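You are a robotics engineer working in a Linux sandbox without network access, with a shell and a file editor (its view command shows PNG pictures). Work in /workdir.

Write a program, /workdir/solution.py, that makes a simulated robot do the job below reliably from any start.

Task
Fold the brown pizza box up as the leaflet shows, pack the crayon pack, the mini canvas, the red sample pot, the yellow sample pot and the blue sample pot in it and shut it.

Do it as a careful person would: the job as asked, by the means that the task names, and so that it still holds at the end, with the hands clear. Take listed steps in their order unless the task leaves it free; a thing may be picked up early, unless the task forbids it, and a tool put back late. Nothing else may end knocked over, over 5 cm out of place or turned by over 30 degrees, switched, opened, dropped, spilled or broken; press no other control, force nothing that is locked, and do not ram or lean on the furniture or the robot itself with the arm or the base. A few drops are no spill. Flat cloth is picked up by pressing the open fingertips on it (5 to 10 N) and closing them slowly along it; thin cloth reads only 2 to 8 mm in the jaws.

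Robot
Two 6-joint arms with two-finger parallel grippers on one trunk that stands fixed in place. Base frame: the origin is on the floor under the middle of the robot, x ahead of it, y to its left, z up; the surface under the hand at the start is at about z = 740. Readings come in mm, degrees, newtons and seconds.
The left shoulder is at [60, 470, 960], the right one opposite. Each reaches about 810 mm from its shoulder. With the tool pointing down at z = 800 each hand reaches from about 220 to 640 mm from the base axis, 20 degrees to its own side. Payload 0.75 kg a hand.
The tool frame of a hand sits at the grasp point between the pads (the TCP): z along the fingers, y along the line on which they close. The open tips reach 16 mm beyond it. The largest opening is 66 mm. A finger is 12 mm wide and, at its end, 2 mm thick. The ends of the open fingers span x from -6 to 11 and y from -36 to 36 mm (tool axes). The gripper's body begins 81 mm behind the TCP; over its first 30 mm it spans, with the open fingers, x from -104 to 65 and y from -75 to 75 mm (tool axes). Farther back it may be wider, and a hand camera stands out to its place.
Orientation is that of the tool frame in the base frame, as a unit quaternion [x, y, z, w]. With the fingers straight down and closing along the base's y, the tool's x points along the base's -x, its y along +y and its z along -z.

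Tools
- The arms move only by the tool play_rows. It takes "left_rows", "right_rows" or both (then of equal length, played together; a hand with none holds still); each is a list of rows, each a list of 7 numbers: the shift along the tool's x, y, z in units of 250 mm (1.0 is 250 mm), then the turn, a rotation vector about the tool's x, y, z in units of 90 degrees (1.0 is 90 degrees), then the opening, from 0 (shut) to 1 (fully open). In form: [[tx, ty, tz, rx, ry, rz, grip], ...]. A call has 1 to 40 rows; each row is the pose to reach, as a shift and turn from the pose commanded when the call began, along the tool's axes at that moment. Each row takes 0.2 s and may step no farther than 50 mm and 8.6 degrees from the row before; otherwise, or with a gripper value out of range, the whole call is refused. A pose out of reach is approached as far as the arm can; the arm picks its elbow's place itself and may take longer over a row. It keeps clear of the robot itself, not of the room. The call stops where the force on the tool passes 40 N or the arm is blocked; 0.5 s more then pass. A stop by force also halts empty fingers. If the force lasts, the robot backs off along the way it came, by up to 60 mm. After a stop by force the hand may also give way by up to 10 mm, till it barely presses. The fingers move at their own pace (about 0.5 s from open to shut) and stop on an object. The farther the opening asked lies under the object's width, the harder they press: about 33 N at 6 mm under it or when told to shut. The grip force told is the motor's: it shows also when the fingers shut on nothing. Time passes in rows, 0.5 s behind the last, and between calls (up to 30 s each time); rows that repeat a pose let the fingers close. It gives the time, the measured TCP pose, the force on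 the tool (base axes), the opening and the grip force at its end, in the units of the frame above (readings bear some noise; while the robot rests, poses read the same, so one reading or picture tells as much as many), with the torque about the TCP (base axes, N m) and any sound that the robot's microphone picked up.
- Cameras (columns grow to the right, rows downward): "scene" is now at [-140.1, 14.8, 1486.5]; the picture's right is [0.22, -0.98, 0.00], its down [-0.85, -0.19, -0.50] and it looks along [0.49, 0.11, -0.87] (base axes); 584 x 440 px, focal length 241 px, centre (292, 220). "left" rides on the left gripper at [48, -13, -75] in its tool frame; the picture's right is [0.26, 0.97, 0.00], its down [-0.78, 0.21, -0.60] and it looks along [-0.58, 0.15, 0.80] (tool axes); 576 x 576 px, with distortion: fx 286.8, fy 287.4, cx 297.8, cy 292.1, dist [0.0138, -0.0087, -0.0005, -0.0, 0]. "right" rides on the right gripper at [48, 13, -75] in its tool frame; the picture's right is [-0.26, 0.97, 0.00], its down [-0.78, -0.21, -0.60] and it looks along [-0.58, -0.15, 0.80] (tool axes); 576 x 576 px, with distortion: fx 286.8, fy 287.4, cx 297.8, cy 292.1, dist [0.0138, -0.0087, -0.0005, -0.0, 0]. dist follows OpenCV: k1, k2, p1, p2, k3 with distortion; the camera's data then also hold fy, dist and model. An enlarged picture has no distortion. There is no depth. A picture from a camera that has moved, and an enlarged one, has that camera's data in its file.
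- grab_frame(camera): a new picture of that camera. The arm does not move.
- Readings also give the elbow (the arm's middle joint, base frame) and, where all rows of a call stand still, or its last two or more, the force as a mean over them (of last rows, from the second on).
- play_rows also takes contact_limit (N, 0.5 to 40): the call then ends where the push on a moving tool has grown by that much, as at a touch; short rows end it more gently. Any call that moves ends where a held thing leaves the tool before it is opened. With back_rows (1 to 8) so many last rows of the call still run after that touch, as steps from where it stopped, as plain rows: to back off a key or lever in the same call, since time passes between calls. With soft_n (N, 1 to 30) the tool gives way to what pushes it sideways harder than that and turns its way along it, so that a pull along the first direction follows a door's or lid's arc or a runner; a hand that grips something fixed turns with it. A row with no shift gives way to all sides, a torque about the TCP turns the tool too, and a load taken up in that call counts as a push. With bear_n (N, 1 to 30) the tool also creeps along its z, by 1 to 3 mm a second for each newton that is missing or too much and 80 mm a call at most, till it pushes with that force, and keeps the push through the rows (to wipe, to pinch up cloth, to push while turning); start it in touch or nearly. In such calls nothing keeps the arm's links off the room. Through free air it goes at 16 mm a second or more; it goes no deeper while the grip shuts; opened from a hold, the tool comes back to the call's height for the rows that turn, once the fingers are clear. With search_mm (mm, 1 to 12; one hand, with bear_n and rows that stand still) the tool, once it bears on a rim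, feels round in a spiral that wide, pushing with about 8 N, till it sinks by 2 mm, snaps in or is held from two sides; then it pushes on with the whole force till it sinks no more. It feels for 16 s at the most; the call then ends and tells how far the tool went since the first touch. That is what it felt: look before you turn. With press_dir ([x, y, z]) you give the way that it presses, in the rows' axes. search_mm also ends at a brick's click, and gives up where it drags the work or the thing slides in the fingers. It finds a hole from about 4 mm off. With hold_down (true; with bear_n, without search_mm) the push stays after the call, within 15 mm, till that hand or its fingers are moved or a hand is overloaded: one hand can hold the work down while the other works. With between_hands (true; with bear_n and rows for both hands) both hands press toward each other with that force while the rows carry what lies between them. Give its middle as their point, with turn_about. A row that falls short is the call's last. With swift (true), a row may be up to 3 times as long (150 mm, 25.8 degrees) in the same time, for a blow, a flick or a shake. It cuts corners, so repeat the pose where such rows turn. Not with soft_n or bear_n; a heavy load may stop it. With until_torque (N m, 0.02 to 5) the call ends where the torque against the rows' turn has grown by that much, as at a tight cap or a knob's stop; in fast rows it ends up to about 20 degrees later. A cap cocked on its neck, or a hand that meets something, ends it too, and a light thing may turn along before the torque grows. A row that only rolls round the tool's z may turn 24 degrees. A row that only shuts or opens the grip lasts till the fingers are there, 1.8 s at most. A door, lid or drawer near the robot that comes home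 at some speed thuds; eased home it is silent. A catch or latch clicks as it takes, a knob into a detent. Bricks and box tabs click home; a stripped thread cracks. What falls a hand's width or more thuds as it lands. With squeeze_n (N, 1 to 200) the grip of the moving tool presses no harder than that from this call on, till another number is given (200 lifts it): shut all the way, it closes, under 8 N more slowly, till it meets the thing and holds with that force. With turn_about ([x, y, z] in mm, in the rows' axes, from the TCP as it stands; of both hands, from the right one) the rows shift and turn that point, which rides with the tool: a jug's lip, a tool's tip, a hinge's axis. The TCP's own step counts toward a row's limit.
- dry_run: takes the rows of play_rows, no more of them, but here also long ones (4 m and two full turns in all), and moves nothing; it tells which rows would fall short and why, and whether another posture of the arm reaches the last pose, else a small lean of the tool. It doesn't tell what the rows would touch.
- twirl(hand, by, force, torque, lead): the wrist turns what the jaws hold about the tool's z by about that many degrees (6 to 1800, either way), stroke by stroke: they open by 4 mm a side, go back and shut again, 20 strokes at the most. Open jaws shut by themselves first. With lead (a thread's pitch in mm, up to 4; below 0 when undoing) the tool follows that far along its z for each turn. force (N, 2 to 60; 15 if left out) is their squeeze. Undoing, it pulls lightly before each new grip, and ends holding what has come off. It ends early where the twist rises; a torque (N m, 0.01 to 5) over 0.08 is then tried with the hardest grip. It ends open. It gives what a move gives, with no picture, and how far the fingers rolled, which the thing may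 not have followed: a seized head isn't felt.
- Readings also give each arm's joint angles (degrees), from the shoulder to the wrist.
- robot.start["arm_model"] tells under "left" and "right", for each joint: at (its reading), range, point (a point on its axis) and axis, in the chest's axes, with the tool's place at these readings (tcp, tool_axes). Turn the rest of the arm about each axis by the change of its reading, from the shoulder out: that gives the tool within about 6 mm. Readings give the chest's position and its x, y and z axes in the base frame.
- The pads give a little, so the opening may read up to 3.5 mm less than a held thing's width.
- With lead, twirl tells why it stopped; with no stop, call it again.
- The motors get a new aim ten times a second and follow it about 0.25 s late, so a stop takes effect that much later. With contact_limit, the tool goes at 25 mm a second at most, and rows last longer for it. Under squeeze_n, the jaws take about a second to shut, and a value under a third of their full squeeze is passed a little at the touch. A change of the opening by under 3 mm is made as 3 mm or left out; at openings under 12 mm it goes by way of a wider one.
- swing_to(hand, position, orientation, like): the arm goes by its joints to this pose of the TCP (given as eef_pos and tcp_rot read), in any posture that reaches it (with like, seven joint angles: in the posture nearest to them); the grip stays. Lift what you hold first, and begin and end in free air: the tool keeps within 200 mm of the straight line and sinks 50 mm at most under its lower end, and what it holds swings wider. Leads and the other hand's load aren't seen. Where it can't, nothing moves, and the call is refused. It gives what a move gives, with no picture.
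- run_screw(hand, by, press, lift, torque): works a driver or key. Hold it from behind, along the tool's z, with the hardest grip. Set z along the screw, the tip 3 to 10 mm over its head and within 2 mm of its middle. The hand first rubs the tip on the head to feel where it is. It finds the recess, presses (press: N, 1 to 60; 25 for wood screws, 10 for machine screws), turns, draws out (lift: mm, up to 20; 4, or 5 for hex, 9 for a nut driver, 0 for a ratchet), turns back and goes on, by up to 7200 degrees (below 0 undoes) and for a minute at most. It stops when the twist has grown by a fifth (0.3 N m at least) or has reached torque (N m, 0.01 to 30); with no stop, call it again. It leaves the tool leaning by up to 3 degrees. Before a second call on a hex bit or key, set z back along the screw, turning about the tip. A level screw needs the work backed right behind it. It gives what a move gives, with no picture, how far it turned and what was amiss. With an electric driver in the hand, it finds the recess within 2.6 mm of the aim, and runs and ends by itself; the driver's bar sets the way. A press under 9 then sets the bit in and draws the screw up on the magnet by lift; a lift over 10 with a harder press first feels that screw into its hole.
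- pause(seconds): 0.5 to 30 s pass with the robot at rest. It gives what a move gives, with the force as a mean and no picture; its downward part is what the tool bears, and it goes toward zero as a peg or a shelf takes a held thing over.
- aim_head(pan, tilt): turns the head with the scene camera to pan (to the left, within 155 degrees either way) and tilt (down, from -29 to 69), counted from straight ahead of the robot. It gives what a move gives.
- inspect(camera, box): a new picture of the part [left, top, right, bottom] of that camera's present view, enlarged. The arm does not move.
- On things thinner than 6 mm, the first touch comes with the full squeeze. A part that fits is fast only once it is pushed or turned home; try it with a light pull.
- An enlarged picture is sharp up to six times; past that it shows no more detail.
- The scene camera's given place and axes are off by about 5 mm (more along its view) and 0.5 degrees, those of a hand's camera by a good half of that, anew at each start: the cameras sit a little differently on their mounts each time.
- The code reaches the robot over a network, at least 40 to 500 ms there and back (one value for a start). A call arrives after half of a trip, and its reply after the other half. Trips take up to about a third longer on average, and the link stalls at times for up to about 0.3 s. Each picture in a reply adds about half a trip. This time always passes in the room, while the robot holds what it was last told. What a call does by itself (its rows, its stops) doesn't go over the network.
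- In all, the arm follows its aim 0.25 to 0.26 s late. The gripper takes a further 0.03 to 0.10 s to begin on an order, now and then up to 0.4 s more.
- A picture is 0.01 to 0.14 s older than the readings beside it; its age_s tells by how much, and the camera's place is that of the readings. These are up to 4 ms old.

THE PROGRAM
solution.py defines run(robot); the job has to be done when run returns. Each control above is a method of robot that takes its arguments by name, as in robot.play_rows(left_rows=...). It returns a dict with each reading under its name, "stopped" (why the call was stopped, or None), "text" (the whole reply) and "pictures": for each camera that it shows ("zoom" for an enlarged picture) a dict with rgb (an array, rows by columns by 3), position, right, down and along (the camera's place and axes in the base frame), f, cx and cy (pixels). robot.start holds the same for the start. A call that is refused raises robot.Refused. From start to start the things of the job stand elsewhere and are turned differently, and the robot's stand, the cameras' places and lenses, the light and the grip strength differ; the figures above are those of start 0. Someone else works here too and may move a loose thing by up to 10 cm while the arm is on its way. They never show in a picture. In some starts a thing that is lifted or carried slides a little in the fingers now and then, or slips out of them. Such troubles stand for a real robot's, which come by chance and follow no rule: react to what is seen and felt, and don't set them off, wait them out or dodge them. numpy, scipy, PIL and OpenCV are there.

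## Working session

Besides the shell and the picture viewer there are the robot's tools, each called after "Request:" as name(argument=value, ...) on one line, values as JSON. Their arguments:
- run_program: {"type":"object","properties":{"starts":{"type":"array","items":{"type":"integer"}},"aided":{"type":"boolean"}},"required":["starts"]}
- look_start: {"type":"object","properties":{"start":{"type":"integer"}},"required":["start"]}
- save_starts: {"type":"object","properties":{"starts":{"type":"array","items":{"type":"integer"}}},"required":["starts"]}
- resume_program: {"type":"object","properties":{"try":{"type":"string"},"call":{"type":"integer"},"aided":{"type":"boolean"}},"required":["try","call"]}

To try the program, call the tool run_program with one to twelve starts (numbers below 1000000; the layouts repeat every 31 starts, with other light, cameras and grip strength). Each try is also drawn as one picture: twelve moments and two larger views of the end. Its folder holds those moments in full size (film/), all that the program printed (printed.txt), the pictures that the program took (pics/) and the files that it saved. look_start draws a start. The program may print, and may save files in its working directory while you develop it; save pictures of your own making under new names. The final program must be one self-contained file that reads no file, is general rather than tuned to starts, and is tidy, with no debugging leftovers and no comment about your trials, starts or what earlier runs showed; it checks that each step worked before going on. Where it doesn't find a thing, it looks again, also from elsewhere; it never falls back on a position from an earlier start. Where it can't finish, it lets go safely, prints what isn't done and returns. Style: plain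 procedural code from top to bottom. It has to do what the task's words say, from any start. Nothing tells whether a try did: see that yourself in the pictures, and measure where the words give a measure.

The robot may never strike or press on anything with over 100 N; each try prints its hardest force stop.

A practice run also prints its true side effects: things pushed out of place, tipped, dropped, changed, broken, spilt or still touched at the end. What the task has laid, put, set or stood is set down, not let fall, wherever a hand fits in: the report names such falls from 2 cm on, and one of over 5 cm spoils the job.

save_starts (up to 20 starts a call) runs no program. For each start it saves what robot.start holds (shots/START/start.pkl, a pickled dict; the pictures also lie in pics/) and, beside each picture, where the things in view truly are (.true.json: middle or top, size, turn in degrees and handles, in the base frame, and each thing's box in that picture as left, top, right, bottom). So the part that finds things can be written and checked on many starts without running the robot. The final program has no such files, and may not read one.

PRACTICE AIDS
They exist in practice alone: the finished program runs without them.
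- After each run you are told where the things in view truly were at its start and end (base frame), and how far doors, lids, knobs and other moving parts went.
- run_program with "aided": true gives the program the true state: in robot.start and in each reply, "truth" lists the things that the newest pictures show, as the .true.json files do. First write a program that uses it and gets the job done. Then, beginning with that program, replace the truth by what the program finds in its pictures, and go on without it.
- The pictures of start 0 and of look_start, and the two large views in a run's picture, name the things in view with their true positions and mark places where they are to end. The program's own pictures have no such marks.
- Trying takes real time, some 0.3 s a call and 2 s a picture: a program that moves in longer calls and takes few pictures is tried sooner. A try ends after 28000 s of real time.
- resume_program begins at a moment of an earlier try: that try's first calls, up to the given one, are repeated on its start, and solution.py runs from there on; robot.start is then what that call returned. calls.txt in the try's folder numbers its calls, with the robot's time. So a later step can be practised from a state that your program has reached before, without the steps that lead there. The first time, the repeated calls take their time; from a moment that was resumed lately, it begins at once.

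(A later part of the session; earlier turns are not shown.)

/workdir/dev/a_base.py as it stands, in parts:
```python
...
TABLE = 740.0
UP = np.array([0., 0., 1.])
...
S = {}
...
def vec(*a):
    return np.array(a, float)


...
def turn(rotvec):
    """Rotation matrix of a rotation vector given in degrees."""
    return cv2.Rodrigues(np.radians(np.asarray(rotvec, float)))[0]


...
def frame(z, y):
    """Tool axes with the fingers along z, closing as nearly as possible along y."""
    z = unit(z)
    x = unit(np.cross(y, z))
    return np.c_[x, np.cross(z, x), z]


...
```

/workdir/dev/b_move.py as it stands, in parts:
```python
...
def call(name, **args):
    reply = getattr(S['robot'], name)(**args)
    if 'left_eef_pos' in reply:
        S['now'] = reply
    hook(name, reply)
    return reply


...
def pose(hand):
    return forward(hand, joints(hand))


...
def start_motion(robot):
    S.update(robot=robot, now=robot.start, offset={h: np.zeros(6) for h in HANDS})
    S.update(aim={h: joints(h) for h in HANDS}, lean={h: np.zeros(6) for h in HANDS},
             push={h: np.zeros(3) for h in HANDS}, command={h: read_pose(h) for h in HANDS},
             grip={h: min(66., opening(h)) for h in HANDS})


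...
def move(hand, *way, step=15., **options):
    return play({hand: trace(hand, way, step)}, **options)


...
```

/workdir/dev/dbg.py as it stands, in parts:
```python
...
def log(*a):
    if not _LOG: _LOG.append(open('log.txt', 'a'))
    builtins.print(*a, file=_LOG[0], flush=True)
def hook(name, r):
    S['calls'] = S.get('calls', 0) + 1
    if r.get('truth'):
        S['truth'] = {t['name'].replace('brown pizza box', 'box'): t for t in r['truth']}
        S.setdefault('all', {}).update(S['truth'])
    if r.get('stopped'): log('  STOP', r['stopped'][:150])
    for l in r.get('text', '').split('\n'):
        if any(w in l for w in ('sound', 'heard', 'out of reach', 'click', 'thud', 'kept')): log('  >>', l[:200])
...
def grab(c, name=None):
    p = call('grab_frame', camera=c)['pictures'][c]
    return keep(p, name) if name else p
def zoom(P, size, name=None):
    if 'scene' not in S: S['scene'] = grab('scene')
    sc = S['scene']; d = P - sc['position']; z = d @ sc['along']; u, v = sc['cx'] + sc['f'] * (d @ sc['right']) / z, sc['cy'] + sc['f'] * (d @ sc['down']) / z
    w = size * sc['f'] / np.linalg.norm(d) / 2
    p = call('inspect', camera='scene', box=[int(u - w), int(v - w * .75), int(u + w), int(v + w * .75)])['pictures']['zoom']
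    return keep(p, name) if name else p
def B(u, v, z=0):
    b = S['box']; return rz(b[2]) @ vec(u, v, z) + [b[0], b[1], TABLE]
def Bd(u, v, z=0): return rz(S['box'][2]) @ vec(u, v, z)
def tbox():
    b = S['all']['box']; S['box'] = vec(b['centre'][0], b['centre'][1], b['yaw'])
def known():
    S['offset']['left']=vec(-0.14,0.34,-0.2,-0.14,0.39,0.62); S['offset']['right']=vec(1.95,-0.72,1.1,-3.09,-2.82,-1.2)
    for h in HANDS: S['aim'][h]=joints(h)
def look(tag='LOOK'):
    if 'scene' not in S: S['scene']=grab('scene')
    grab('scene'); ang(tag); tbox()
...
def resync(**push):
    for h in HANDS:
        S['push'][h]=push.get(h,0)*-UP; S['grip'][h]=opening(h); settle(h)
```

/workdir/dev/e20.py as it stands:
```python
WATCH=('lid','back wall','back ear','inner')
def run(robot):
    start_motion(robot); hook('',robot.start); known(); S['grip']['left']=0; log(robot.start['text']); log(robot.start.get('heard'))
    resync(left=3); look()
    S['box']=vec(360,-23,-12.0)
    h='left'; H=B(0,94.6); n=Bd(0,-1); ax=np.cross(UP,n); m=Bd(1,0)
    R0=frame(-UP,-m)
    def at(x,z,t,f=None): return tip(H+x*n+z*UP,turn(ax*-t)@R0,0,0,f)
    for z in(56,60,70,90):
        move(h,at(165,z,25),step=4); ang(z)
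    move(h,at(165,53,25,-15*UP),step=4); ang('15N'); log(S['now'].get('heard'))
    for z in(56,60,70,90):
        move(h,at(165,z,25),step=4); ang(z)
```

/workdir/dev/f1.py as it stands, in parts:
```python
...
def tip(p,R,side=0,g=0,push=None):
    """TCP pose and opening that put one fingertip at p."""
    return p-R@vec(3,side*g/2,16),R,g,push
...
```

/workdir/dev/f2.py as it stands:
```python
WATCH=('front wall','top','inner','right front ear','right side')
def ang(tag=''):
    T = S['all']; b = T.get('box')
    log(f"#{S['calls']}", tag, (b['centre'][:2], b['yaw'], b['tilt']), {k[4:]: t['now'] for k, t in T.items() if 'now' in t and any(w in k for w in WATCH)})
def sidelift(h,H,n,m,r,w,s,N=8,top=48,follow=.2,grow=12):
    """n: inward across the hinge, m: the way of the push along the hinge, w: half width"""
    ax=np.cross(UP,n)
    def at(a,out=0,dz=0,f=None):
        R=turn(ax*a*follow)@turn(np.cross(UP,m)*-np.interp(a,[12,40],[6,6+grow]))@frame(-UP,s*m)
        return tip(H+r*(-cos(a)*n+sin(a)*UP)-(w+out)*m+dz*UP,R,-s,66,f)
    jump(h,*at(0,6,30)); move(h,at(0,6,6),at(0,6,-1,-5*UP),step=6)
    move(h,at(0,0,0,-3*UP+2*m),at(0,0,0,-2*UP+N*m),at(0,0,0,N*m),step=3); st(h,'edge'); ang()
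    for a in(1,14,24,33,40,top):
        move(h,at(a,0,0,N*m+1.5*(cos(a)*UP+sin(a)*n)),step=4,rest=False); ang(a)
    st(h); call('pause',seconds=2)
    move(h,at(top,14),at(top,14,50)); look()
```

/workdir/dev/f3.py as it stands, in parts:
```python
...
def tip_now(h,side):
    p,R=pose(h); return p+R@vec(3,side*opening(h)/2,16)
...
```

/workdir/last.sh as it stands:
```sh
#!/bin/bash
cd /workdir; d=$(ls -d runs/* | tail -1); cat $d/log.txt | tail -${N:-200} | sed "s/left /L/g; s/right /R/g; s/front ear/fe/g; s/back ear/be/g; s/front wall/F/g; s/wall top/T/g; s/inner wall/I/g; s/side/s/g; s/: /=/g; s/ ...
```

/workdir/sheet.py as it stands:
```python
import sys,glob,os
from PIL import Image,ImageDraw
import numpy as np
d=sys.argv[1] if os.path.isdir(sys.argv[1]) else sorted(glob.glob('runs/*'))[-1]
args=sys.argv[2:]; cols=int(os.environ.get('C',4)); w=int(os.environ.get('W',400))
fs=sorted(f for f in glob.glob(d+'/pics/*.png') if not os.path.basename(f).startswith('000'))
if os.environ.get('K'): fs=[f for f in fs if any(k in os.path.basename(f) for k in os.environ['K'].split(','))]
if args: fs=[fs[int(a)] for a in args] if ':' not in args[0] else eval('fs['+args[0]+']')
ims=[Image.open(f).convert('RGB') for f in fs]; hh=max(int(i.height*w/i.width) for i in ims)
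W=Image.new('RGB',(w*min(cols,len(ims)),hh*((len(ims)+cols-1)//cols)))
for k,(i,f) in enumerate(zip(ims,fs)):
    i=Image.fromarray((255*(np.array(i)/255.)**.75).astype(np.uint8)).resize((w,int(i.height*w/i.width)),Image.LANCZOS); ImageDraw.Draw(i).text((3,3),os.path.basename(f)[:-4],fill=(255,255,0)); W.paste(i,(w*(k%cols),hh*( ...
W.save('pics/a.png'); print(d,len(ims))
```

Request:
resume_program(try="runs/056_start1", call=528, aided=true)

```text
start 1: the program crashed; ended at 981 s after 4 calls; force stops 0; side effects: kit box front is still touched; kit box lid is still touched; picture: runs/057_start1/film.png
truly, at the start (base frame, mm): brown pizza box middle [380.0, 59.0, 741.0], turned -8.0 degrees; crayon pack middle [418.0, -220.0, 748.0], turned -6.0 degrees; brown pizza box inside top [380.0, 60.0, 742.0], turned -8.0 degrees; mini canvas middle [317.0, -277.0, 748.0], turned -21.0 degrees; red sample pot middle [566.0, -125.0, 749.0], turned -114.0 degrees; yellow sample pot middle [537.0, -236.0, 749.0], turned -144.0 degrees; blue sample pot middle [608.0, -263.0, 749.0], turned -45.0 degrees; brown pizza box front wall middle [362.0, -61.0, 741.0], turned to -0.0 degrees (shut 90.0, open 0.0); brown pizza box left side middle [264.0, 76.0, 741.0], turned to -0.0 degrees (shut 90.0, open 0.0); brown pizza box wall top middle [358.0, -89.0, 741.0], turned to -0.0 degrees (shut 90.0, open 0.0); brown pizza box left front ear middle [246.0, -44.0, 741.0], turned to -0.0 degrees (shut 90.0, open 0.0); brown pizza box right side middle [495.0, 42.0, 741.0], turned to 0.0 degrees (shut 90.0, open 0.0); brown pizza box inner wall middle [354.0, -116.0, 741.0], turned to -0.0 degrees (shut 90.0, open 0.0); brown pizza box back wall middle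 [397.0, 178.0, 741.0], turned to -0.0 degrees (shut 90.0, open 0.0); brown pizza box right front ear middle [477.0, -78.0, 741.0], turned to -0.0 degrees (shut 90.0, open 0.0); brown pizza box left back ear middle [282.0, 195.0, 741.0], turned to 0.0 degrees (shut 90.0, open 0.0)
truly, at the end (base frame, mm): crayon pack middle [418.0, -220.0, 748.0], turned -6.0 degrees; mini canvas middle [317.0, -277.0, 748.0], turned -21.0 degrees; red sample pot middle [566.0, -125.0, 749.0], turned -114.0 degrees; yellow sample pot middle [537.0, -236.0, 749.0], turned -144.0 degrees; blue sample pot middle [608.0, -263.0, 749.0], turned -45.0 degrees; brown pizza box front wall middle [340.0, -116.0, 767.0], turned to 89.5 degrees (shut 90.0, open 0.0); brown pizza box inner wall middle [341.0, -111.0, 767.0], turned to 88.2 degrees (shut 90.0, open 0.0); brown pizza box wall top middle [341.0, -113.0, 793.0], turned to 91.0 degrees (shut 90.0, open 0.0); brown pizza box lid flap middle [342.0, -104.0, 765.0], turned to 99.3 degrees (shut 90.0, open 0.0); brown pizza box lid middle [360.0, -20.0, 790.0], turned to 91.6 degrees (shut 90.0, open 0.0); brown pizza box left lid wing middle [274.0, -5.0, 769.0], turned to 89.4 degrees (shut 90.0, open 0.0); brown pizza box left side middle [270.0, -4.0, 767.0], turned to 89.3 degrees (shut 90.0, open 0.0); brown pizza box right lid wing middle [446.0, -41.0, 769.0], turned to 88.1 degrees (shut 90.0, open 0.0); brown pizza box right side middle [449.0, -42.0, 767.0], turned to 89.3 degrees (shut 90.0, open 0.0); box leaflet middle [730.0, 80.0, 873.0], turned -90.0 degrees
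truly, parts that move: brown pizza box front wall turns from 90 (shut) to 0 (open) degrees: -0 at the start, -0 to 89.5 on the way, 89.5 at the end; brown pizza box left side turns from 90 (shut) to 0 (open) degrees: -0 at the start, -0 to 89.3 on the way, 89.3 at the end; brown pizza box wall top turns from 90 (shut) to 0 (open) degrees: -0 at the start, -0 to 91.2 on the way, 91 at the end; brown pizza box left front ear turns from 90 (shut) to 0 (open) degrees: -0 at the start, -0 to -0 on the way, -0 at the end; brown pizza box right side turns from 90 (shut) to 0 (open) degrees: 0 at the start, 0 to 89.3 on the way, 89.3 at the end; brown pizza box inner wall turns from 90 (shut) to 0 (open) degrees: -0 at the start, -0 to 88.2 on the way, 88.2 at the end; brown pizza box back wall turns from 90 (shut) to 0 (open) degrees: -0 at the start, -0 to -0 on the way, -0 at the end; brown pizza box right front ear turns from 90 (shut) to 0 (open) degrees: -0 at the start, -0 to -0 on the way, -0 at the end
Traceback (most recent call last):
  File "solution.py", line 438, in run
    resync(left=3); look()
                    ~~~~^^
  File "solution.py", line 311, in look
    grab('scene'); ang(tag); tbox()
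                   ~~~^^^^^
  File "solution.py", line 367, in ang
    log(f"#{S['calls']}", tag, (b['centre'][:2], b['yaw'], b['tilt']), {k[4:]: t['now'] for k, t in T.items() if 'now' in t and any(w in k for w in WATCH)})
                                ~^^^^^^^^^^
TypeError: 'NoneType' object is not subscriptable
```

```bash
cd /workdir; K=zoom C=3 W=500 ./last.sh | cut -c1-250
```

```text
taken
None
    log(f"#{S['calls']}", tag, (b['centre'][:2], b['yaw'], b['tilt']), {k[4:]: t['now'] for k, t in T.items() if 'now' in t and any(w in k for w in WATCH)})
                                ~^^^^^^^^^^
TypeError: 'NoneType' object is not subscriptable
532 981.0 s grab_frame
```

```bash
cd /workdir; python3 - <<'EOF'
s=open('dev/f2.py').read()
s=s.replace("(b['centre'][:2], b['yaw'], b['tilt'])","b and (b['centre'][:2], b['yaw'], b['tilt']), T.get('box lid',{}).get('centre')")
open('dev/f2.py','w').write(s)
s=open('dev/dbg.py').read()
s=s.replace("    b = S['all']['box']; S['box']","    b = S['all'].get('box')\n    if b: S['box']")
open('dev/dbg.py','w').write(s)
EOF
./mk.sh dev/a_base.py dev/b_move.py dev/dbg.py dev/f1.py dev/f2.py dev/f3.py dev/e20.py
```

```text
(no output)
```

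Request:
resume_program(try="runs/056_start1", call=528, aided=true)

```text
start 1: the program ran to its end; ended at 997 s after 13 calls; force stops 0; side effects: kit box front is still touched; kit box lid is still touched; picture: runs/058_start1/film.png
truly, at the start (base frame, mm): brown pizza box middle [380.0, 59.0, 741.0], turned -8.0 degrees; crayon pack middle [418.0, -220.0, 748.0], turned -6.0 degrees; brown pizza box inside top [380.0, 60.0, 742.0], turned -8.0 degrees; mini canvas middle [317.0, -277.0, 748.0], turned -21.0 degrees; red sample pot middle [566.0, -125.0, 749.0], turned -114.0 degrees; yellow sample pot middle [537.0, -236.0, 749.0], turned -144.0 degrees; blue sample pot middle [608.0, -263.0, 749.0], turned -45.0 degrees; brown pizza box front wall middle [362.0, -61.0, 741.0], turned to -0.0 degrees (shut 90.0, open 0.0); brown pizza box left side middle [264.0, 76.0, 741.0], turned to -0.0 degrees (shut 90.0, open 0.0); brown pizza box wall top middle [358.0, -89.0, 741.0], turned to -0.0 degrees (shut 90.0, open 0.0); brown pizza box left front ear middle [246.0, -44.0, 741.0], turned to -0.0 degrees (shut 90.0, open 0.0); brown pizza box right side middle [495.0, 42.0, 741.0], turned to 0.0 degrees (shut 90.0, open 0.0); brown pizza box inner wall middle [354.0, -116.0, 741.0], turned to -0.0 degrees (shut 90.0, open 0.0); brown pizza box back wall middle [397.0, 178.0, 741.0], turned to -0.0 degrees (shut 90.0, open 0.0); brown pizza box right front ear middle [477.0, -78.0, 741.0], turned to -0.0 degrees (shut 90.0, open 0.0); brown pizza box left back ear middle [282.0, 195.0, 741.0], turned to 0.0 degrees (shut 90.0, open 0.0)
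truly, at the end (base frame, mm): brown pizza box middle [361.0, -23.0, 741.0], turned -12.0 degrees; crayon pack middle [418.0, -220.0, 748.0], turned -6.0 degrees; mini canvas middle [317.0, -277.0, 748.0], turned -21.0 degrees; red sample pot middle [566.0, -125.0, 749.0], turned -114.0 degrees; yellow sample pot middle [537.0, -236.0, 749.0], turned -144.0 degrees; blue sample pot middle [608.0, -263.0, 749.0], turned -45.0 degrees; brown pizza box front wall middle [342.0, -115.0, 767.0], turned to 89.5 degrees (shut 90.0, open 0.0); brown pizza box wall top middle [342.0, -113.0, 793.0], turned to 91.0 degrees (shut 90.0, open 0.0); brown pizza box inner wall middle [343.0, -110.0, 767.0], turned to 88.2 degrees (shut 90.0, open 0.0); brown pizza box lid flap middle [344.0, -102.0, 810.0], turned to 99.3 degrees (shut 90.0, open 0.0); brown pizza box lid middle [363.0, -14.0, 813.0], turned to 80.6 degrees (shut 90.0, open 0.0); brown pizza box left lid wing middle [275.0, -4.0, 793.0], turned to 89.4 degrees (shut 90.0, open 0.0); brown pizza box right lid wing middle [448.0, -41.0, 793.0], turned to 87.8 degrees (shut 90.0, open 0.0); brown pizza box left side middle [272.0, -4.0, 767.0], turned to 89.4 degrees (shut 90.0, open 0.0); brown pizza box right side middle [451.0, -42.0, 767.0], turned to 89.3 degrees (shut 90.0, open 0.0); box leaflet middle [730.0, 80.0, 873.0], turned -90.0 degrees
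truly, parts that move: brown pizza box front wall turns from 90 (shut) to 0 (open) degrees: -0 at the start, -0 to 90.2 on the way, 89.5 at the end; brown pizza box left side turns from 90 (shut) to 0 (open) degrees: -0 at the start, -0 to 89.4 on the way, 89.4 at the end; brown pizza box wall top turns from 90 (shut) to 0 (open) degrees: -0 at the start, -0 to 91 on the way, 91 at the end; brown pizza box left front ear turns from 90 (shut) to 0 (open) degrees: -0 at the start, -0 to -0 on the way, -0 at the end; brown pizza box right side turns from 90 (shut) to 0 (open) degrees: 0 at the start, 0 to 89.4 on the way, 89.3 at the end; brown pizza box inner wall turns from 90 (shut) to 0 (open) degrees: -0 at the start, -0 to 88.2 on the way, 88.2 at the end; brown pizza box back wall turns from 90 (shut) to 0 (open) degrees: -0 at the start, -0 to -0 on the way, -0 at the end; brown pizza box right front ear turns from 90 (shut) to 0 (open) degrees: -0 at the start, -0 to -0 on the way, -0 at the end
```

```bash
cd /workdir; K=zoom C=3 W=500 ./last.sh | cut -c1-250
```

```text
taken
None
#5 LOOK None [360, -20, 790.0] {I=88.2, lid flap=99.3, lid=91.8, Llid wing=89.4, Rlid wing=88.1}
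#6 56 None [361, -19, 790.0] {I=88.2, lid flap=99.2, lid=91.8, Llid wing=89.4, Rlid wing=88.1}
#7 60 None [361, -19, 790.0] {I=88.2, lid flap=99.2, lid=91.8, Llid wing=89.4, Rlid wing=88.1}
#8 70 None [361, -19, 790.0] {I=88.2, lid flap=99.2, lid=91.8, Llid wing=89.4, Rlid wing=88.1}
#9 90 None [361, -19, 790.0] {I=88.2, lid flap=99.2, lid=91.8, Llid wing=89.4, Rlid wing=88.1}
#10 15N None [362, -21, 789.0] {I=88.2, lid flap=100.7, lid=91.7, Llid wing=89.4, Rlid wing=88.1}
None
#11 56 None [362, -19, 795.0] {I=88.2, lid flap=99.4, lid=89.8, Llid wing=89.4, Rlid wing=88.0}
#12 60 None [362, -18, 798.0] {I=88.2, lid flap=99.4, lid=88.6, Llid wing=89.4, Rlid wing=87.9}
#13 70 None [363, -17, 802.0] {I=88.2, lid flap=99.3, lid=86.8, Llid wing=89.4, Rlid wing=87.9}
#14 90 None [363, -14, 813.0] {I=88.2, lid flap=99.3, lid=80.6, Llid wing=89.4, Rlid wing=87.8}
541 996.7 s play_rows
```

```bash
cd /workdir; cat > dev/e21.py <<'EOF'
WATCH=('lid','back wall')
def run(robot):
    start_motion(robot); hook('',robot.start); known(); S['grip']['left']=0
    resync(left=3); look()
    S['box']=vec(360,-23,-12.0)
    h='left'; H=B(0,94.6); n=Bd(0,-1); ax=np.cross(UP,n); m=Bd(1,0)
    R0=frame(-UP,-m)
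    def at(x,z,t,f=None): return tip(H+x*n+z*UP,turn(ax*-t)@R0,0,0,f)
    def state(tag):
        T=S['all']; l=T['box lid']; f=T['box lid flap']; t=tip_now(h,0)-H
        log(tag,'lid',l['now'],l['centre'],'flap',f['now'],f['centre'],'tip',np.r_[t@n,t[2]],'F',S['now']['left_ft_force'],S['now'].get('heard'))
    move(h,at(160,75,25),step=4); state('open')
    for x,F,fw,hold in((165,3,0,0),(165,6,0,0),(165,10,0,0),(165,15,0,0),(165,15,0,3),(165,6,3,0),(120,6,0,0),(165,20,0,0),(165,4,0,0)):
        move(h,at(x,60,25),at(x,49,25,-F*UP+fw*n),step=4); state(f'press {x} {F} {fw}')
        if hold: call('pause',seconds=hold)
        p,R=pose(h); move(h,(p,R),step=4); state('  unload'); move(h,(p+25*UP,R),step=5); state('  up'); call('pause',seconds=4); state('  later')
    zoom(B(0,-60,50),200); grab('right')
EOF
./mk.sh dev/a_base.py dev/b_move.py dev/dbg.py dev/f1.py dev/f2.py dev/f3.py dev/e21.py
```

```text
(no output)
```

Request:
resume_program(try="runs/055_start1", call=521, aided=true)

```text
start 1: the program ran to its end; ended at 1080 s after 44 calls; force stops 0; side effects: kit box front is still touched; kit box lid is still touched; picture: runs/059_start1/film.png
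truly, at the start (base frame, mm): brown pizza box middle [380.0, 59.0, 741.0], turned -8.0 degrees; crayon pack middle [418.0, -220.0, 748.0], turned -6.0 degrees; brown pizza box inside top [380.0, 60.0, 742.0], turned -8.0 degrees; mini canvas middle [317.0, -277.0, 748.0], turned -21.0 degrees; red sample pot middle [566.0, -125.0, 749.0], turned -114.0 degrees; yellow sample pot middle [537.0, -236.0, 749.0], turned -144.0 degrees; blue sample pot middle [608.0, -263.0, 749.0], turned -45.0 degrees; brown pizza box front wall middle [362.0, -61.0, 741.0], turned to -0.0 degrees (shut 90.0, open 0.0); brown pizza box left side middle [264.0, 76.0, 741.0], turned to -0.0 degrees (shut 90.0, open 0.0); brown pizza box wall top middle [358.0, -89.0, 741.0], turned to -0.0 degrees (shut 90.0, open 0.0); brown pizza box left front ear middle [246.0, -44.0, 741.0], turned to -0.0 degrees (shut 90.0, open 0.0); brown pizza box right side middle [495.0, 42.0, 741.0], turned to 0.0 degrees (shut 90.0, open 0.0); brown pizza box inner wall middle [354.0, -116.0, 741.0], turned to -0.0 degrees (shut 90.0, open 0.0); brown pizza box back wall middle [397.0, 178.0, 741.0], turned to -0.0 degrees (shut 90.0, open 0.0); brown pizza box right front ear middle [477.0, -78.0, 741.0], turned to -0.0 degrees (shut 90.0, open 0.0); brown pizza box left back ear middle [282.0, 195.0, 741.0], turned to 0.0 degrees (shut 90.0, open 0.0)
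truly, at the end (base frame, mm): brown pizza box middle [358.0, -22.0, 741.0], turned -12.0 degrees; crayon pack middle [418.0, -220.0, 748.0], turned -6.0 degrees; mini canvas middle [317.0, -277.0, 748.0], turned -21.0 degrees; red sample pot middle [566.0, -125.0, 749.0], turned -114.0 degrees; yellow sample pot middle [537.0, -236.0, 749.0], turned -144.0 degrees; blue sample pot middle [608.0, -263.0, 749.0], turned -45.0 degrees; brown pizza box front wall middle [339.0, -114.0, 767.0], turned to 89.5 degrees (shut 90.0, open 0.0); brown pizza box wall top middle [339.0, -112.0, 793.0], turned to 91.1 degrees (shut 90.0, open 0.0); brown pizza box inner wall middle [340.0, -109.0, 767.0], turned to 88.1 degrees (shut 90.0, open 0.0); brown pizza box lid flap middle [341.0, -103.0, 795.0], turned to 99.3 degrees (shut 90.0, open 0.0); brown pizza box lid middle [360.0, -15.0, 805.0], turned to 85.1 degrees (shut 90.0, open 0.0); brown pizza box right lid wing middle [445.0, -40.0, 785.0], turned to 87.9 degrees (shut 90.0, open 0.0); brown pizza box left lid wing middle [273.0, -3.0, 785.0], turned to 89.4 degrees (shut 90.0, open 0.0); brown pizza box right side middle [448.0, -41.0, 767.0], turned to 89.5 degrees (shut 90.0, open 0.0); brown pizza box left side middle [269.0, -3.0, 767.0], turned to 89.5 degrees (shut 90.0, open 0.0); box leaflet middle [730.0, 80.0, 873.0], turned -90.0 degrees
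truly, parts that move: brown pizza box front wall turns from 90 (shut) to 0 (open) degrees: -0 at the start, -0 to 89.5 on the way, 89.5 at the end; brown pizza box left side turns from 90 (shut) to 0 (open) degrees: -0 at the start, -0 to 89.5 on the way, 89.5 at the end; brown pizza box wall top turns from 90 (shut) to 0 (open) degrees: -0 at the start, -0 to 91.2 on the way, 91.1 at the end; brown pizza box left front ear turns from 90 (shut) to 0 (open) degrees: -0 at the start, -0 to -0 on the way, -0 at the end; brown pizza box right side turns from 90 (shut) to 0 (open) degrees: 0 at the start, 0 to 89.5 on the way, 89.5 at the end; brown pizza box inner wall turns from 90 (shut) to 0 (open) degrees: -0 at the start, -0 to 88.1 on the way, 88.1 at the end; brown pizza box back wall turns from 90 (shut) to 0 (open) degrees: -0 at the start, -0 to -0 on the way, -0 at the end; brown pizza box right front ear turns from 90 (shut) to 0 (open) degrees: -0 at the start, -0 to -0 on the way, -0 at the end
```

```bash
cd /workdir; K=zoom C=3 W=500 ./last.sh | cut -c1-250
```

```text
#5 LOOK None [360, -20, 793.0] {lid flap=99.4, lid=89.5, Llid wing=89.4, Rlid wing=88.0}
open lid 84.4 [361, -17, 805.0] flap 99.3 [342, -104, 795.0] tip [160.7 74.9] F [3.7, -4, 0.0] None
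press 165 3 0 lid 91.8 [360, -19, 789.0] flap 100.1 [342, -103, 764.0] tip [165.1 48.1] F [0.5, -2, 2.5] None
 unload lid 91.7 [360, -19, 790.0] flap 99.4 [342, -104, 765.0] tip [165.2 49. ] F [0.7, -1.8, -1.4] None
 up lid 85.2 [361, -16, 805.0] flap 99.3 [342, -103, 795.0] tip [165.4 76.3] F [-2.1, 2.9, -0.1] None
 later lid 84.9 [361, -16, 805.0] flap 99.3 [342, -103, 796.0] tip [165.8 76.9] F [-1.6, 2.3, 0.3] None
press 165 6 0 lid 92.9 [360, -17, 789.0] flap 100.4 [342, -101, 764.0] tip [164.6 48.4] F [1.3, -1.8, 5.8] None
 unload lid 92.8 [360, -17, 790.0] flap 99.6 [342, -102, 765.0] tip [165.3 48.8] F [-2.7, 3.4, -0.5] None
 up lid 92.8 [360, -17, 790.0] flap 99.3 [342, -102, 765.0] tip [164.6 75.7] F [3.3, -5.1, -0.3] None
 later lid 92.8 [360, -17, 790.0] flap 99.3 [342, -102, 765.0] tip [164.9 75.6] F [2.8, -3, -1.0] None
press 165 10 0 lid 92.8 [360, -18, 789.0] flap 101.0 [342, -102, 764.0] tip [164.3 48.4] F [-4.1, 5.8, 10.4] None
 unload lid 92.7 [360, -18, 790.0] flap 99.8 [342, -102, 765.0] tip [164.2 49. ] F [-1.1, 2.1, -0.6] None
 up lid 92.7 [360, -18, 790.0] flap 99.3 [342, -102, 765.0] tip [164.7 75.1] F [-1.8, 4.3, -1.4] None
 later lid 92.7 [360, -18, 790.0] flap 99.3 [342, -102, 765.0] tip [165. 76.1] F [-1.7, 3, 0.0] None
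press 165 15 0 lid 92.6 [360, -18, 789.0] flap 101.0 [342, -102, 764.0] tip [164.8 47.6] F [-2.1, 2, 16.8] None
 unload lid 92.4 [360, -18, 789.0] flap 100.5 [342, -102, 764.0] tip [164.5 48.2] F [-1, 1.4, -0.1] None
 up lid 86.8 [361, -16, 802.0] flap 99.4 [342, -103, 789.0] tip [165.3 71.4] F [2.2, -3.4, -1.1] None
 later lid 86.7 [361, -16, 802.0] flap 99.4 [342, -103, 790.0] tip [165. 70.7] F [2.3, -2.7, -0.6] None
press 165 15 0 lid 94.1 [360, -16, 789.0] flap 101.1 [342, -100, 764.0] tip [163.5 47.4] F [1.4, -1.4, 17.4] None
 unload lid 94.0 [360, -16, 790.0] flap 99.5 [342, -101, 765.0] tip [163.9 47.9] F [-1.6, 1.7, 0.3] None
 up lid 94.0 [360, -16, 790.0] flap 99.3 [342, -101, 765.0] tip [164.6 72. ] F [1.2, -1.7, -0.9] None
 later lid 94.0 [360, -16, 790.0] flap 99.3 [342, -101, 765.0] tip [164.5 72.5] F [1.3, -0.9, 0.2] None
press 165 6 3 lid 92.7 [360, -18, 789.0] flap 100.8 [342, -102, 764.0] tip [167.3 47.9] F [0.2, 1.8, 6.9] None
 unload lid 92.8 [360, -18, 790.0] flap 99.3 [342, -102, 765.0] tip [168.7 47.8] F [3.7, -4.4, 3.6] None
 up lid 92.9 [359, -17, 790.0] flap 99.2 [341, -101, 765.0] tip [168.9 73.8] F [-1.9, 2.3, -0.6] None
 later lid 92.9 [359, -17, 790.0] flap 99.2 [341, -101, 765.0] tip [169.2 74.4] F [-2.4, 1, -0.5] None
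press 120 6 0 lid 92.7 [360, -18, 789.0] flap 100.9 [342, -102, 764.0] tip [117.4 49.5] F [-0.1, 1.8, 9.8] None
 unload lid 92.6 [360, -18, 789.0] flap 100.4 [342, -102, 765.0] tip [116.9 49.7] F [-1.2, 0.5, -0.3] None
 up lid 82.3 [361, -14, 810.0] flap 99.4 [342, -102, 805.0] tip [117.2 76.1] F [1.8, -2.8, -0.6] None
 later lid 82.3 [361, -14, 810.0] flap 99.4 [342, -102, 805.0] tip [116.9 75.5] F [0.9, -1.7, -0.6] None
press 165 20 0 lid 91.8 [359, -19, 789.0] flap 101.1 [341, -102, 764.0] tip [161.8 47.3] F [-3, 4.3, 17.1] None
 unload lid 91.8 [359, -18, 790.0] flap 99.8 [340, -102, 765.0] tip [162.8 48.4] F [3, -4.1, -0.5] None
 up lid 92.7 [359, -17, 790.0] flap 98.7 [341, -102, 765.0] tip [162.1 73.8] F [0.6, -2, -0.3] None
 later lid 92.7 [359, -17, 790.0] flap 98.7 [341, -102, 765.0] tip [162.3 74.9] F [0.6, -1.7, -0.6] None
press 165 4 0 lid 92.7 [359, -18, 789.0] flap 100.6 [341, -102, 764.0] tip [164.9 47.7] F [-2.4, 3.1, 2.5] None
 unload lid 92.7 [359, -18, 789.0] flap 100.4 [341, -102, 765.0] tip [165.7 48.2] F [-1.3, 2, -0.7] None
 up lid 85.9 [360, -15, 804.0] flap 99.3 [341, -103, 792.0] tip [165.8 74. ] F [-1.5, 3.2, -0.3] None
 later lid 85.1 [360, -15, 805.0] flap 99.3 [341, -103, 795.0] tip [166.7 76.7] F [-0.7, 1.1, -0.4] None
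runs/059_start1 1
565 1079.9 s grab_frame
```

```bash
cd /workdir; cat > dev/e22.py <<'EOF'
WATCH=('lid','back wall')
def run(robot):
    start_motion(robot); hook('',robot.start); known(); S['grip']['left']=0
    resync(left=3); look()
    S['box']=vec(360,-23,-12.0)
    h='left'; H=B(0,94.6); n=Bd(0,-1); ax=np.cross(UP,n); m=Bd(1,0)
    R0=frame(-UP,-m)
    def at(x,z,t,f=None): return tip(H+x*n+z*UP,turn(ax*-t)@R0,0,0,f)
    def state():
        T=S['all']; l=T['box lid']; f=T['box lid flap']; return (l['now'],f['centre'][2],f['now'])
    move(h,at(160,75,25),step=4); rng=np.random.default_rng(1)
    for k in range(40):
        was=state()[1]<775
        F=int(rng.choice([3,8,15])); hold=int(rng.choice([0,0,4])); slow=int(rng.choice([0,1])); x=int(rng.choice([140,170]))
        if was: hold=0; slow=0
        move(h,at(x,60,25),at(x,49,25,-F*UP),step=5); a=state()
        if hold: call('pause',seconds=hold)
        p,R=pose(h)
        if slow: move(h,(p,R),step=4); move(h,(p+8*UP,R),step=.7); move(h,(p+25*UP,R),step=6)
        else: move(h,(p+25*UP,R),step=12)
        log('held' if was else 'open','x',x,'F',F,'hold',hold,'slow',slow,a,'->',state(),'HELD' if state()[1]<775 else '',S['now'].get('heard') or '')
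EOF
./mk.sh dev/a_base.py dev/b_move.py dev/dbg.py dev/f1.py dev/f2.py dev/f3.py dev/e22.py
```

```text
(no output)
```

Request:
resume_program(try="runs/055_start1", call=521, aided=true)

```text
start 1: the program ran to its end; ended at 1295 s after 133 calls; force stops 0; side effects: none; picture: runs/060_start1/film.png
truly, at the start (base frame, mm): brown pizza box middle [380.0, 59.0, 741.0], turned -8.0 degrees; crayon pack middle [418.0, -220.0, 748.0], turned -6.0 degrees; brown pizza box inside top [380.0, 60.0, 742.0], turned -8.0 degrees; mini canvas middle [317.0, -277.0, 748.0], turned -21.0 degrees; red sample pot middle [566.0, -125.0, 749.0], turned -114.0 degrees; yellow sample pot middle [537.0, -236.0, 749.0], turned -144.0 degrees; blue sample pot middle [608.0, -263.0, 749.0], turned -45.0 degrees; brown pizza box front wall middle [362.0, -61.0, 741.0], turned to -0.0 degrees (shut 90.0, open 0.0); brown pizza box left side middle [264.0, 76.0, 741.0], turned to -0.0 degrees (shut 90.0, open 0.0); brown pizza box wall top middle [358.0, -89.0, 741.0], turned to -0.0 degrees (shut 90.0, open 0.0); brown pizza box left front ear middle [246.0, -44.0, 741.0], turned to -0.0 degrees (shut 90.0, open 0.0); brown pizza box right side middle [495.0, 42.0, 741.0], turned to 0.0 degrees (shut 90.0, open 0.0); brown pizza box inner wall middle [354.0, -116.0, 741.0], turned to -0.0 degrees (shut 90.0, open 0.0); brown pizza box back wall middle [397.0, 178.0, 741.0], turned to -0.0 degrees (shut 90.0, open 0.0); brown pizza box right front ear middle [477.0, -78.0, 741.0], turned to -0.0 degrees (shut 90.0, open 0.0); brown pizza box left back ear middle [282.0, 195.0, 741.0], turned to 0.0 degrees (shut 90.0, open 0.0)
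truly, at the end (base frame, mm): brown pizza box middle [366.0, 82.0, 741.0], turned -12.0 degrees; crayon pack middle [418.0, -220.0, 748.0], turned -6.0 degrees; mini canvas middle [317.0, -277.0, 748.0], turned -21.0 degrees; red sample pot middle [566.0, -125.0, 749.0], turned -114.0 degrees; yellow sample pot middle [537.0, -236.0, 749.0], turned -144.0 degrees; blue sample pot middle [608.0, -263.0, 749.0], turned -45.0 degrees; brown pizza box wall top middle [347.0, -8.0, 793.0], turned to 93.7 degrees (shut 90.0, open 0.0); brown pizza box front wall middle [347.0, -10.0, 767.0], turned to 89.5 degrees (shut 90.0, open 0.0); brown pizza box lid flap middle [349.0, 3.0, 814.0], turned to 99.5 degrees (shut 90.0, open 0.0); brown pizza box lid middle [368.0, 91.0, 814.0], turned to 79.7 degrees (shut 90.0, open 0.0); brown pizza box right lid wing middle [453.0, 64.0, 795.0], turned to 87.9 degrees (shut 90.0, open 0.0); brown pizza box right side middle [456.0, 63.0, 767.0], turned to 89.5 degrees (shut 90.0, open 0.0); brown pizza box left lid wing middle [281.0, 101.0, 795.0], turned to 89.4 degrees (shut 90.0, open 0.0); brown pizza box left side middle [277.0, 101.0, 767.0], turned to 89.5 degrees (shut 90.0, open 0.0); box leaflet middle [730.0, 80.0, 873.0], turned -90.0 degrees
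truly, parts that move: brown pizza box front wall turns from 90 (shut) to 0 (open) degrees: -0 at the start, -0 to 89.5 on the way, 89.5 at the end; brown pizza box left side turns from 90 (shut) to 0 (open) degrees: -0 at the start, -0 to 89.5 on the way, 89.5 at the end; brown pizza box wall top turns from 90 (shut) to 0 (open) degrees: -0 at the start, -0 to 93.7 on the way, 93.7 at the end; brown pizza box left front ear turns from 90 (shut) to 0 (open) degrees: -0 at the start, -0 to -0 on the way, -0 at the end; brown pizza box right side turns from 90 (shut) to 0 (open) degrees: 0 at the start, 0 to 89.5 on the way, 89.5 at the end; brown pizza box inner wall turns from 90 (shut) to 0 (open) degrees: -0 at the start, -0 to 88.1 on the way, 85.5 at the end; brown pizza box back wall turns from 90 (shut) to 0 (open) degrees: -0 at the start, -0 to -0 on the way, -0 at the end; brown pizza box right front ear turns from 90 (shut) to 0 (open) degrees: -0 at the start, -0 to -0 on the way, -0 at the end
```

```bash
cd /workdir; K=zoom C=3 W=500 ./last.sh | cut -c1-250
```

```text
#5 LOOK None [360, -20, 793.0] {lid flap=99.4, lid=89.6, Llid wing=89.4, Rlid wing=88.0}
open x 170 F 8 hold 0 slow 1 (91.7, 764, 100.7) -> (91.6, 766, 99.3) HELD 
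held x 170 F 3 hold 0 slow 0 (91.5, 767, 99.5) -> (91.5, 767, 99.4) HELD 
held x 140 F 3 hold 0 slow 0 (93.4, 765, 100.1) -> (93.2, 766, 99.3) HELD 
held x 140 F 3 hold 0 slow 0 (93.5, 765, 100.1) -> (84.5, 797, 99.4) 
open x 140 F 8 hold 0 slow 0 (93.5, 764, 100.5) -> (94.1, 765, 99.4) HELD 
held x 170 F 15 hold 0 slow 0 (93.9, 764, 101.1) -> (86.7, 790, 99.4) 
open x 170 F 15 hold 0 slow 0 (93.6, 764, 100.5) -> (87.4, 787, 99.4) 
open x 140 F 3 hold 0 slow 0 (93.4, 764, 100.5) -> (85.1, 795, 99.5) 
open x 140 F 15 hold 0 slow 0 (94.2, 764, 101.0) -> (85.2, 795, 99.5) 
open x 140 F 15 hold 0 slow 1 (94.3, 764, 100.9) -> (94, 766, 99.3) HELD 
held x 140 F 3 hold 0 slow 0 (94.3, 764, 100.6) -> (84.8, 796, 99.4) 
open x 170 F 8 hold 0 slow 0 (90.6, 769, 99.3) -> (82.9, 803, 99.2) 
open x 170 F 15 hold 4 slow 0 (89.9, 779, 99.2) -> (79.8, 813, 99.2) 
open x 140 F 3 hold 0 slow 1 (88.8, 783, 99.2) -> (78.2, 818, 99.2) 
open x 170 F 15 hold 0 slow 0 (78.5, 818, 99.4) -> (75.8, 827, 99.4) 
open x 140 F 8 hold 0 slow 0 (75.4, 828, 99.9) -> (75.1, 829, 99.7) 
open x 170 F 8 hold 0 slow 0 (76.4, 825, 99.7) -> (76.3, 825, 99.7) 
open x 170 F 8 hold 0 slow 1 (76.3, 825, 99.7) -> (76.6, 824, 99.7) 
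open x 170 F 8 hold 0 slow 1 (76.6, 824, 99.7) -> (76.6, 824, 99.7) 
open x 140 F 15 hold 0 slow 0 (78.2, 819, 99.7) -> (74, 833, 99.6) 
open x 170 F 8 hold 0 slow 1 (76.9, 823, 99.6) -> (77.5, 821, 99.6) 
open x 140 F 3 hold 0 slow 1 (77.5, 821, 99.6) -> (77.5, 821, 99.6) 
open x 170 F 8 hold 4 slow 1 (77.5, 821, 99.6) -> (77.5, 821, 99.6) 
open x 170 F 15 hold 0 slow 1 (80.3, 811, 99.6) -> (78.3, 818, 99.6) 
open x 170 F 3 hold 0 slow 1 (78.3, 818, 99.6) -> (78.3, 818, 99.6) 
open x 170 F 3 hold 4 slow 1 (78.3, 818, 99.6) -> (78.3, 818, 99.6) 
open x 170 F 15 hold 0 slow 1 (80.8, 810, 99.6) -> (78.2, 818, 99.6) 
open x 140 F 8 hold 0 slow 0 (78.2, 818, 99.6) -> (78.2, 818, 99.6) 
open x 170 F 3 hold 4 slow 1 (78.2, 818, 99.6) -> (78.2, 818, 99.6) 
open x 140 F 15 hold 4 slow 0 (78.4, 818, 99.6) -> (77.9, 819, 99.6) 
open x 140 F 8 hold 0 slow 1 (77.9, 819, 99.6) -> (77.9, 819, 99.6) 
open x 170 F 15 hold 0 slow 0 (82, 805, 99.6) -> (78.3, 818, 99.5) 
open x 140 F 8 hold 4 slow 1 (78.1, 819, 99.5) -> (78.1, 819, 99.5) 
open x 170 F 8 hold 0 slow 1 (78.1, 819, 99.5) -> (78.2, 819, 99.5) 
open x 170 F 15 hold 4 slow 1 (81.1, 809, 99.5) -> (80, 812, 99.5) 
open x 140 F 15 hold 0 slow 0 (79.8, 813, 99.5) -> (74.3, 832, 99.5) 
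open x 140 F 8 hold 4 slow 1 (74.3, 832, 99.5) -> (75.2, 829, 99.5) 
open x 140 F 8 hold 0 slow 1 (75.2, 829, 99.5) -> (75.2, 829, 99.5) 
open x 170 F 8 hold 4 slow 0 (76.4, 825, 99.5) -> (76.4, 825, 99.5) 
open x 170 F 15 hold 4 slow 0 (80.5, 811, 99.5) -> (79.7, 813, 99.5) 
654 1294.7 s play_rows
```

```bash
cd /workdir; cat > dev/e22.py <<'EOF'
WATCH=('lid','back wall')
def run(robot):
    start_motion(robot); hook('',robot.start); known(); S['grip']['left']=0
    resync(left=3); look()
    S['box']=vec(360,-23,-12.0)
    h='left'; n=Bd(0,-1); ax=np.cross(UP,n); m=Bd(1,0)
    R0=frame(-UP,-m)
    def at(x,z,t,f=None):
        H=vec(*S['all']['box front wall']['centre'][:2],TABLE)-189*n
        return tip(H+x*n+z*UP,turn(ax*-t)@R0,0,0,f)
    def state():
        T=S['all']; l=T['box lid']; f=T['box lid flap']; return (l['now'],f['centre'][2],f['now'])
    def free():
        p,R=pose(h); move(h,(p+20*UP,R),step=6); move(h,(p+110*UP-20*n,R),step=8); log('   free',state(),S['all']['box front wall']['centre'])
    for k in range(10):
        move(h,at(165,60,25),at(168,49,25,-5*UP+n),step=5); a=state()
        p,R=pose(h); move(h,(p,R),step=4); move(h,(p+6*UP,R),step=.7); move(h,(p+25*UP,R),step=6)
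        log('slow',a,'->',state(),'HELD' if state()[1]<775 else '')
        if k==0: free(); call('pause',seconds=30); log('   later',state())
        for j in range(4):
            if state()[1]>775: break
            move(h,at(165,60,25),at(168,49,25,-12*UP+n),step=5); p,R=pose(h); move(h,(p+25*UP,R),step=25); log('  fast',state())
        if k%3==0: free()
EOF
./mk.sh dev/a_base.py dev/b_move.py dev/dbg.py dev/f1.py dev/f2.py dev/f3.py dev/e22.py
```

```text
(no output)
```

Request:
resume_program(try="runs/055_start1", call=521, aided=true)

```text
start 1: the program ran to its end; ended at 1152 s after 66 calls; force stops 0; side effects: none; picture: runs/061_start1/film.png
truly, at the start (base frame, mm): brown pizza box middle [380.0, 59.0, 741.0], turned -8.0 degrees; crayon pack middle [418.0, -220.0, 748.0], turned -6.0 degrees; brown pizza box inside top [380.0, 60.0, 742.0], turned -8.0 degrees; mini canvas middle [317.0, -277.0, 748.0], turned -21.0 degrees; red sample pot middle [566.0, -125.0, 749.0], turned -114.0 degrees; yellow sample pot middle [537.0, -236.0, 749.0], turned -144.0 degrees; blue sample pot middle [608.0, -263.0, 749.0], turned -45.0 degrees; brown pizza box front wall middle [362.0, -61.0, 741.0], turned to -0.0 degrees (shut 90.0, open 0.0); brown pizza box left side middle [264.0, 76.0, 741.0], turned to -0.0 degrees (shut 90.0, open 0.0); brown pizza box wall top middle [358.0, -89.0, 741.0], turned to -0.0 degrees (shut 90.0, open 0.0); brown pizza box left front ear middle [246.0, -44.0, 741.0], turned to -0.0 degrees (shut 90.0, open 0.0); brown pizza box right side middle [495.0, 42.0, 741.0], turned to 0.0 degrees (shut 90.0, open 0.0); brown pizza box inner wall middle [354.0, -116.0, 741.0], turned to -0.0 degrees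 (shut 90.0, open 0.0); brown pizza box back wall middle [397.0, 178.0, 741.0], turned to -0.0 degrees (shut 90.0, open 0.0); brown pizza box right front ear middle [477.0, -78.0, 741.0], turned to -0.0 degrees (shut 90.0, open 0.0); brown pizza box left back ear middle [282.0, 195.0, 741.0], turned to 0.0 degrees (shut 90.0, open 0.0)
truly, at the end (base frame, mm): brown pizza box middle [353.0, -19.0, 741.0], turned -11.0 degrees; crayon pack middle [418.0, -220.0, 748.0], turned -6.0 degrees; mini canvas middle [317.0, -277.0, 748.0], turned -21.0 degrees; red sample pot middle [566.0, -125.0, 749.0], turned -114.0 degrees; yellow sample pot middle [537.0, -236.0, 749.0], turned -144.0 degrees; blue sample pot middle [608.0, -263.0, 749.0], turned -45.0 degrees; brown pizza box front wall middle [335.0, -112.0, 767.0], turned to 89.5 degrees (shut 90.0, open 0.0); brown pizza box wall top middle [335.0, -110.0, 793.0], turned to 91.0 degrees (shut 90.0, open 0.0); brown pizza box inner wall middle [336.0, -107.0, 767.0], turned to 88.2 degrees (shut 90.0, open 0.0); brown pizza box lid flap middle [338.0, -96.0, 824.0], turned to 99.4 degrees (shut 90.0, open 0.0); brown pizza box lid middle [355.0, -8.0, 819.0], turned to 76.6 degrees (shut 90.0, open 0.0); brown pizza box right side middle [442.0, -36.0, 767.0], turned to 89.4 degrees (shut 90.0, open 0.0); brown pizza box right lid wing middle [440.0, -35.0, 801.0], turned to 87.8 degrees (shut 90.0, open 0.0); brown pizza box left lid wing middle [267.0, -1.0, 801.0], turned to 89.3 degrees (shut 90.0, open 0.0); brown pizza box left side middle [263.0, -1.0, 767.0], turned to 89.4 degrees (shut 90.0, open 0.0); box leaflet middle [730.0, 80.0, 873.0], turned -90.0 degrees
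truly, parts that move: brown pizza box front wall turns from 90 (shut) to 0 (open) degrees: -0 at the start, -0 to 90.4 on the way, 89.5 at the end; brown pizza box left side turns from 90 (shut) to 0 (open) degrees: -0 at the start, -0 to 89.5 on the way, 89.4 at the end; brown pizza box wall top turns from 90 (shut) to 0 (open) degrees: -0 at the start, -0 to 91.2 on the way, 91 at the end; brown pizza box left front ear turns from 90 (shut) to 0 (open) degrees: -0 at the start, -0 to -0 on the way, -0 at the end; brown pizza box right side turns from 90 (shut) to 0 (open) degrees: 0 at the start, 0 to 89.5 on the way, 89.4 at the end; brown pizza box inner wall turns from 90 (shut) to 0 (open) degrees: -0 at the start, -0 to 88.2 on the way, 88.2 at the end; brown pizza box back wall turns from 90 (shut) to 0 (open) degrees: -0 at the start, -0 to -0 on the way, -0 at the end; brown pizza box right front ear turns from 90 (shut) to 0 (open) degrees: -0 at the start, -0 to -0 on the way, -0 at the end
```

```bash
cd /workdir; K=zoom C=3 W=500 ./last.sh | cut -c1-250
```

```text
#5 LOOK None [360, -20, 793.0] {lid flap=99.4, lid=89.5, Llid wing=89.4, Rlid wing=88.0}
slow (91.7, 764, 100.5) -> (85.6, 793, 99.3) 
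 free (70.7, 844, 99.3) [341, -115, 767.0]
 later (65.9, 860, 99.3)
 free (65.7, 861, 99.3) [341, -115, 767.0]
slow (91.7, 764, 100.1) -> (87.2, 788, 99.3) 
slow (92.5, 765, 100.5) -> (91.8, 767, 99.4) HELD
 fast (85.9, 792, 99.5)
slow (92.5, 764, 100.5) -> (92.3, 766, 99.3) HELD
 fast (85.9, 792, 99.5)
 free (72.1, 839, 99.4) [337, -113, 767.0]
slow (91.9, 765, 100.0) -> (85.4, 794, 99.3) 
slow (91.9, 764, 100.5) -> (92.3, 765, 99.3) HELD
 fast (85.9, 792, 99.5)
slow (91.7, 764, 100.4) -> (91.8, 765, 99.3) HELD
 fast (85.9, 793, 99.5)
 free (76.5, 824, 99.4) [337, -114, 767.0]
slow (92.3, 764, 100.6) -> (85.5, 794, 99.3) 
slow (91.8, 764, 100.6) -> (85.6, 794, 99.3) 
slow (92.6, 765, 99.5) -> (92.4, 766, 99.3) HELD
 fast (85.6, 794, 99.4)
 free (76.6, 824, 99.4) [335, -112, 767.0]
587 1151.6 s play_rows
```

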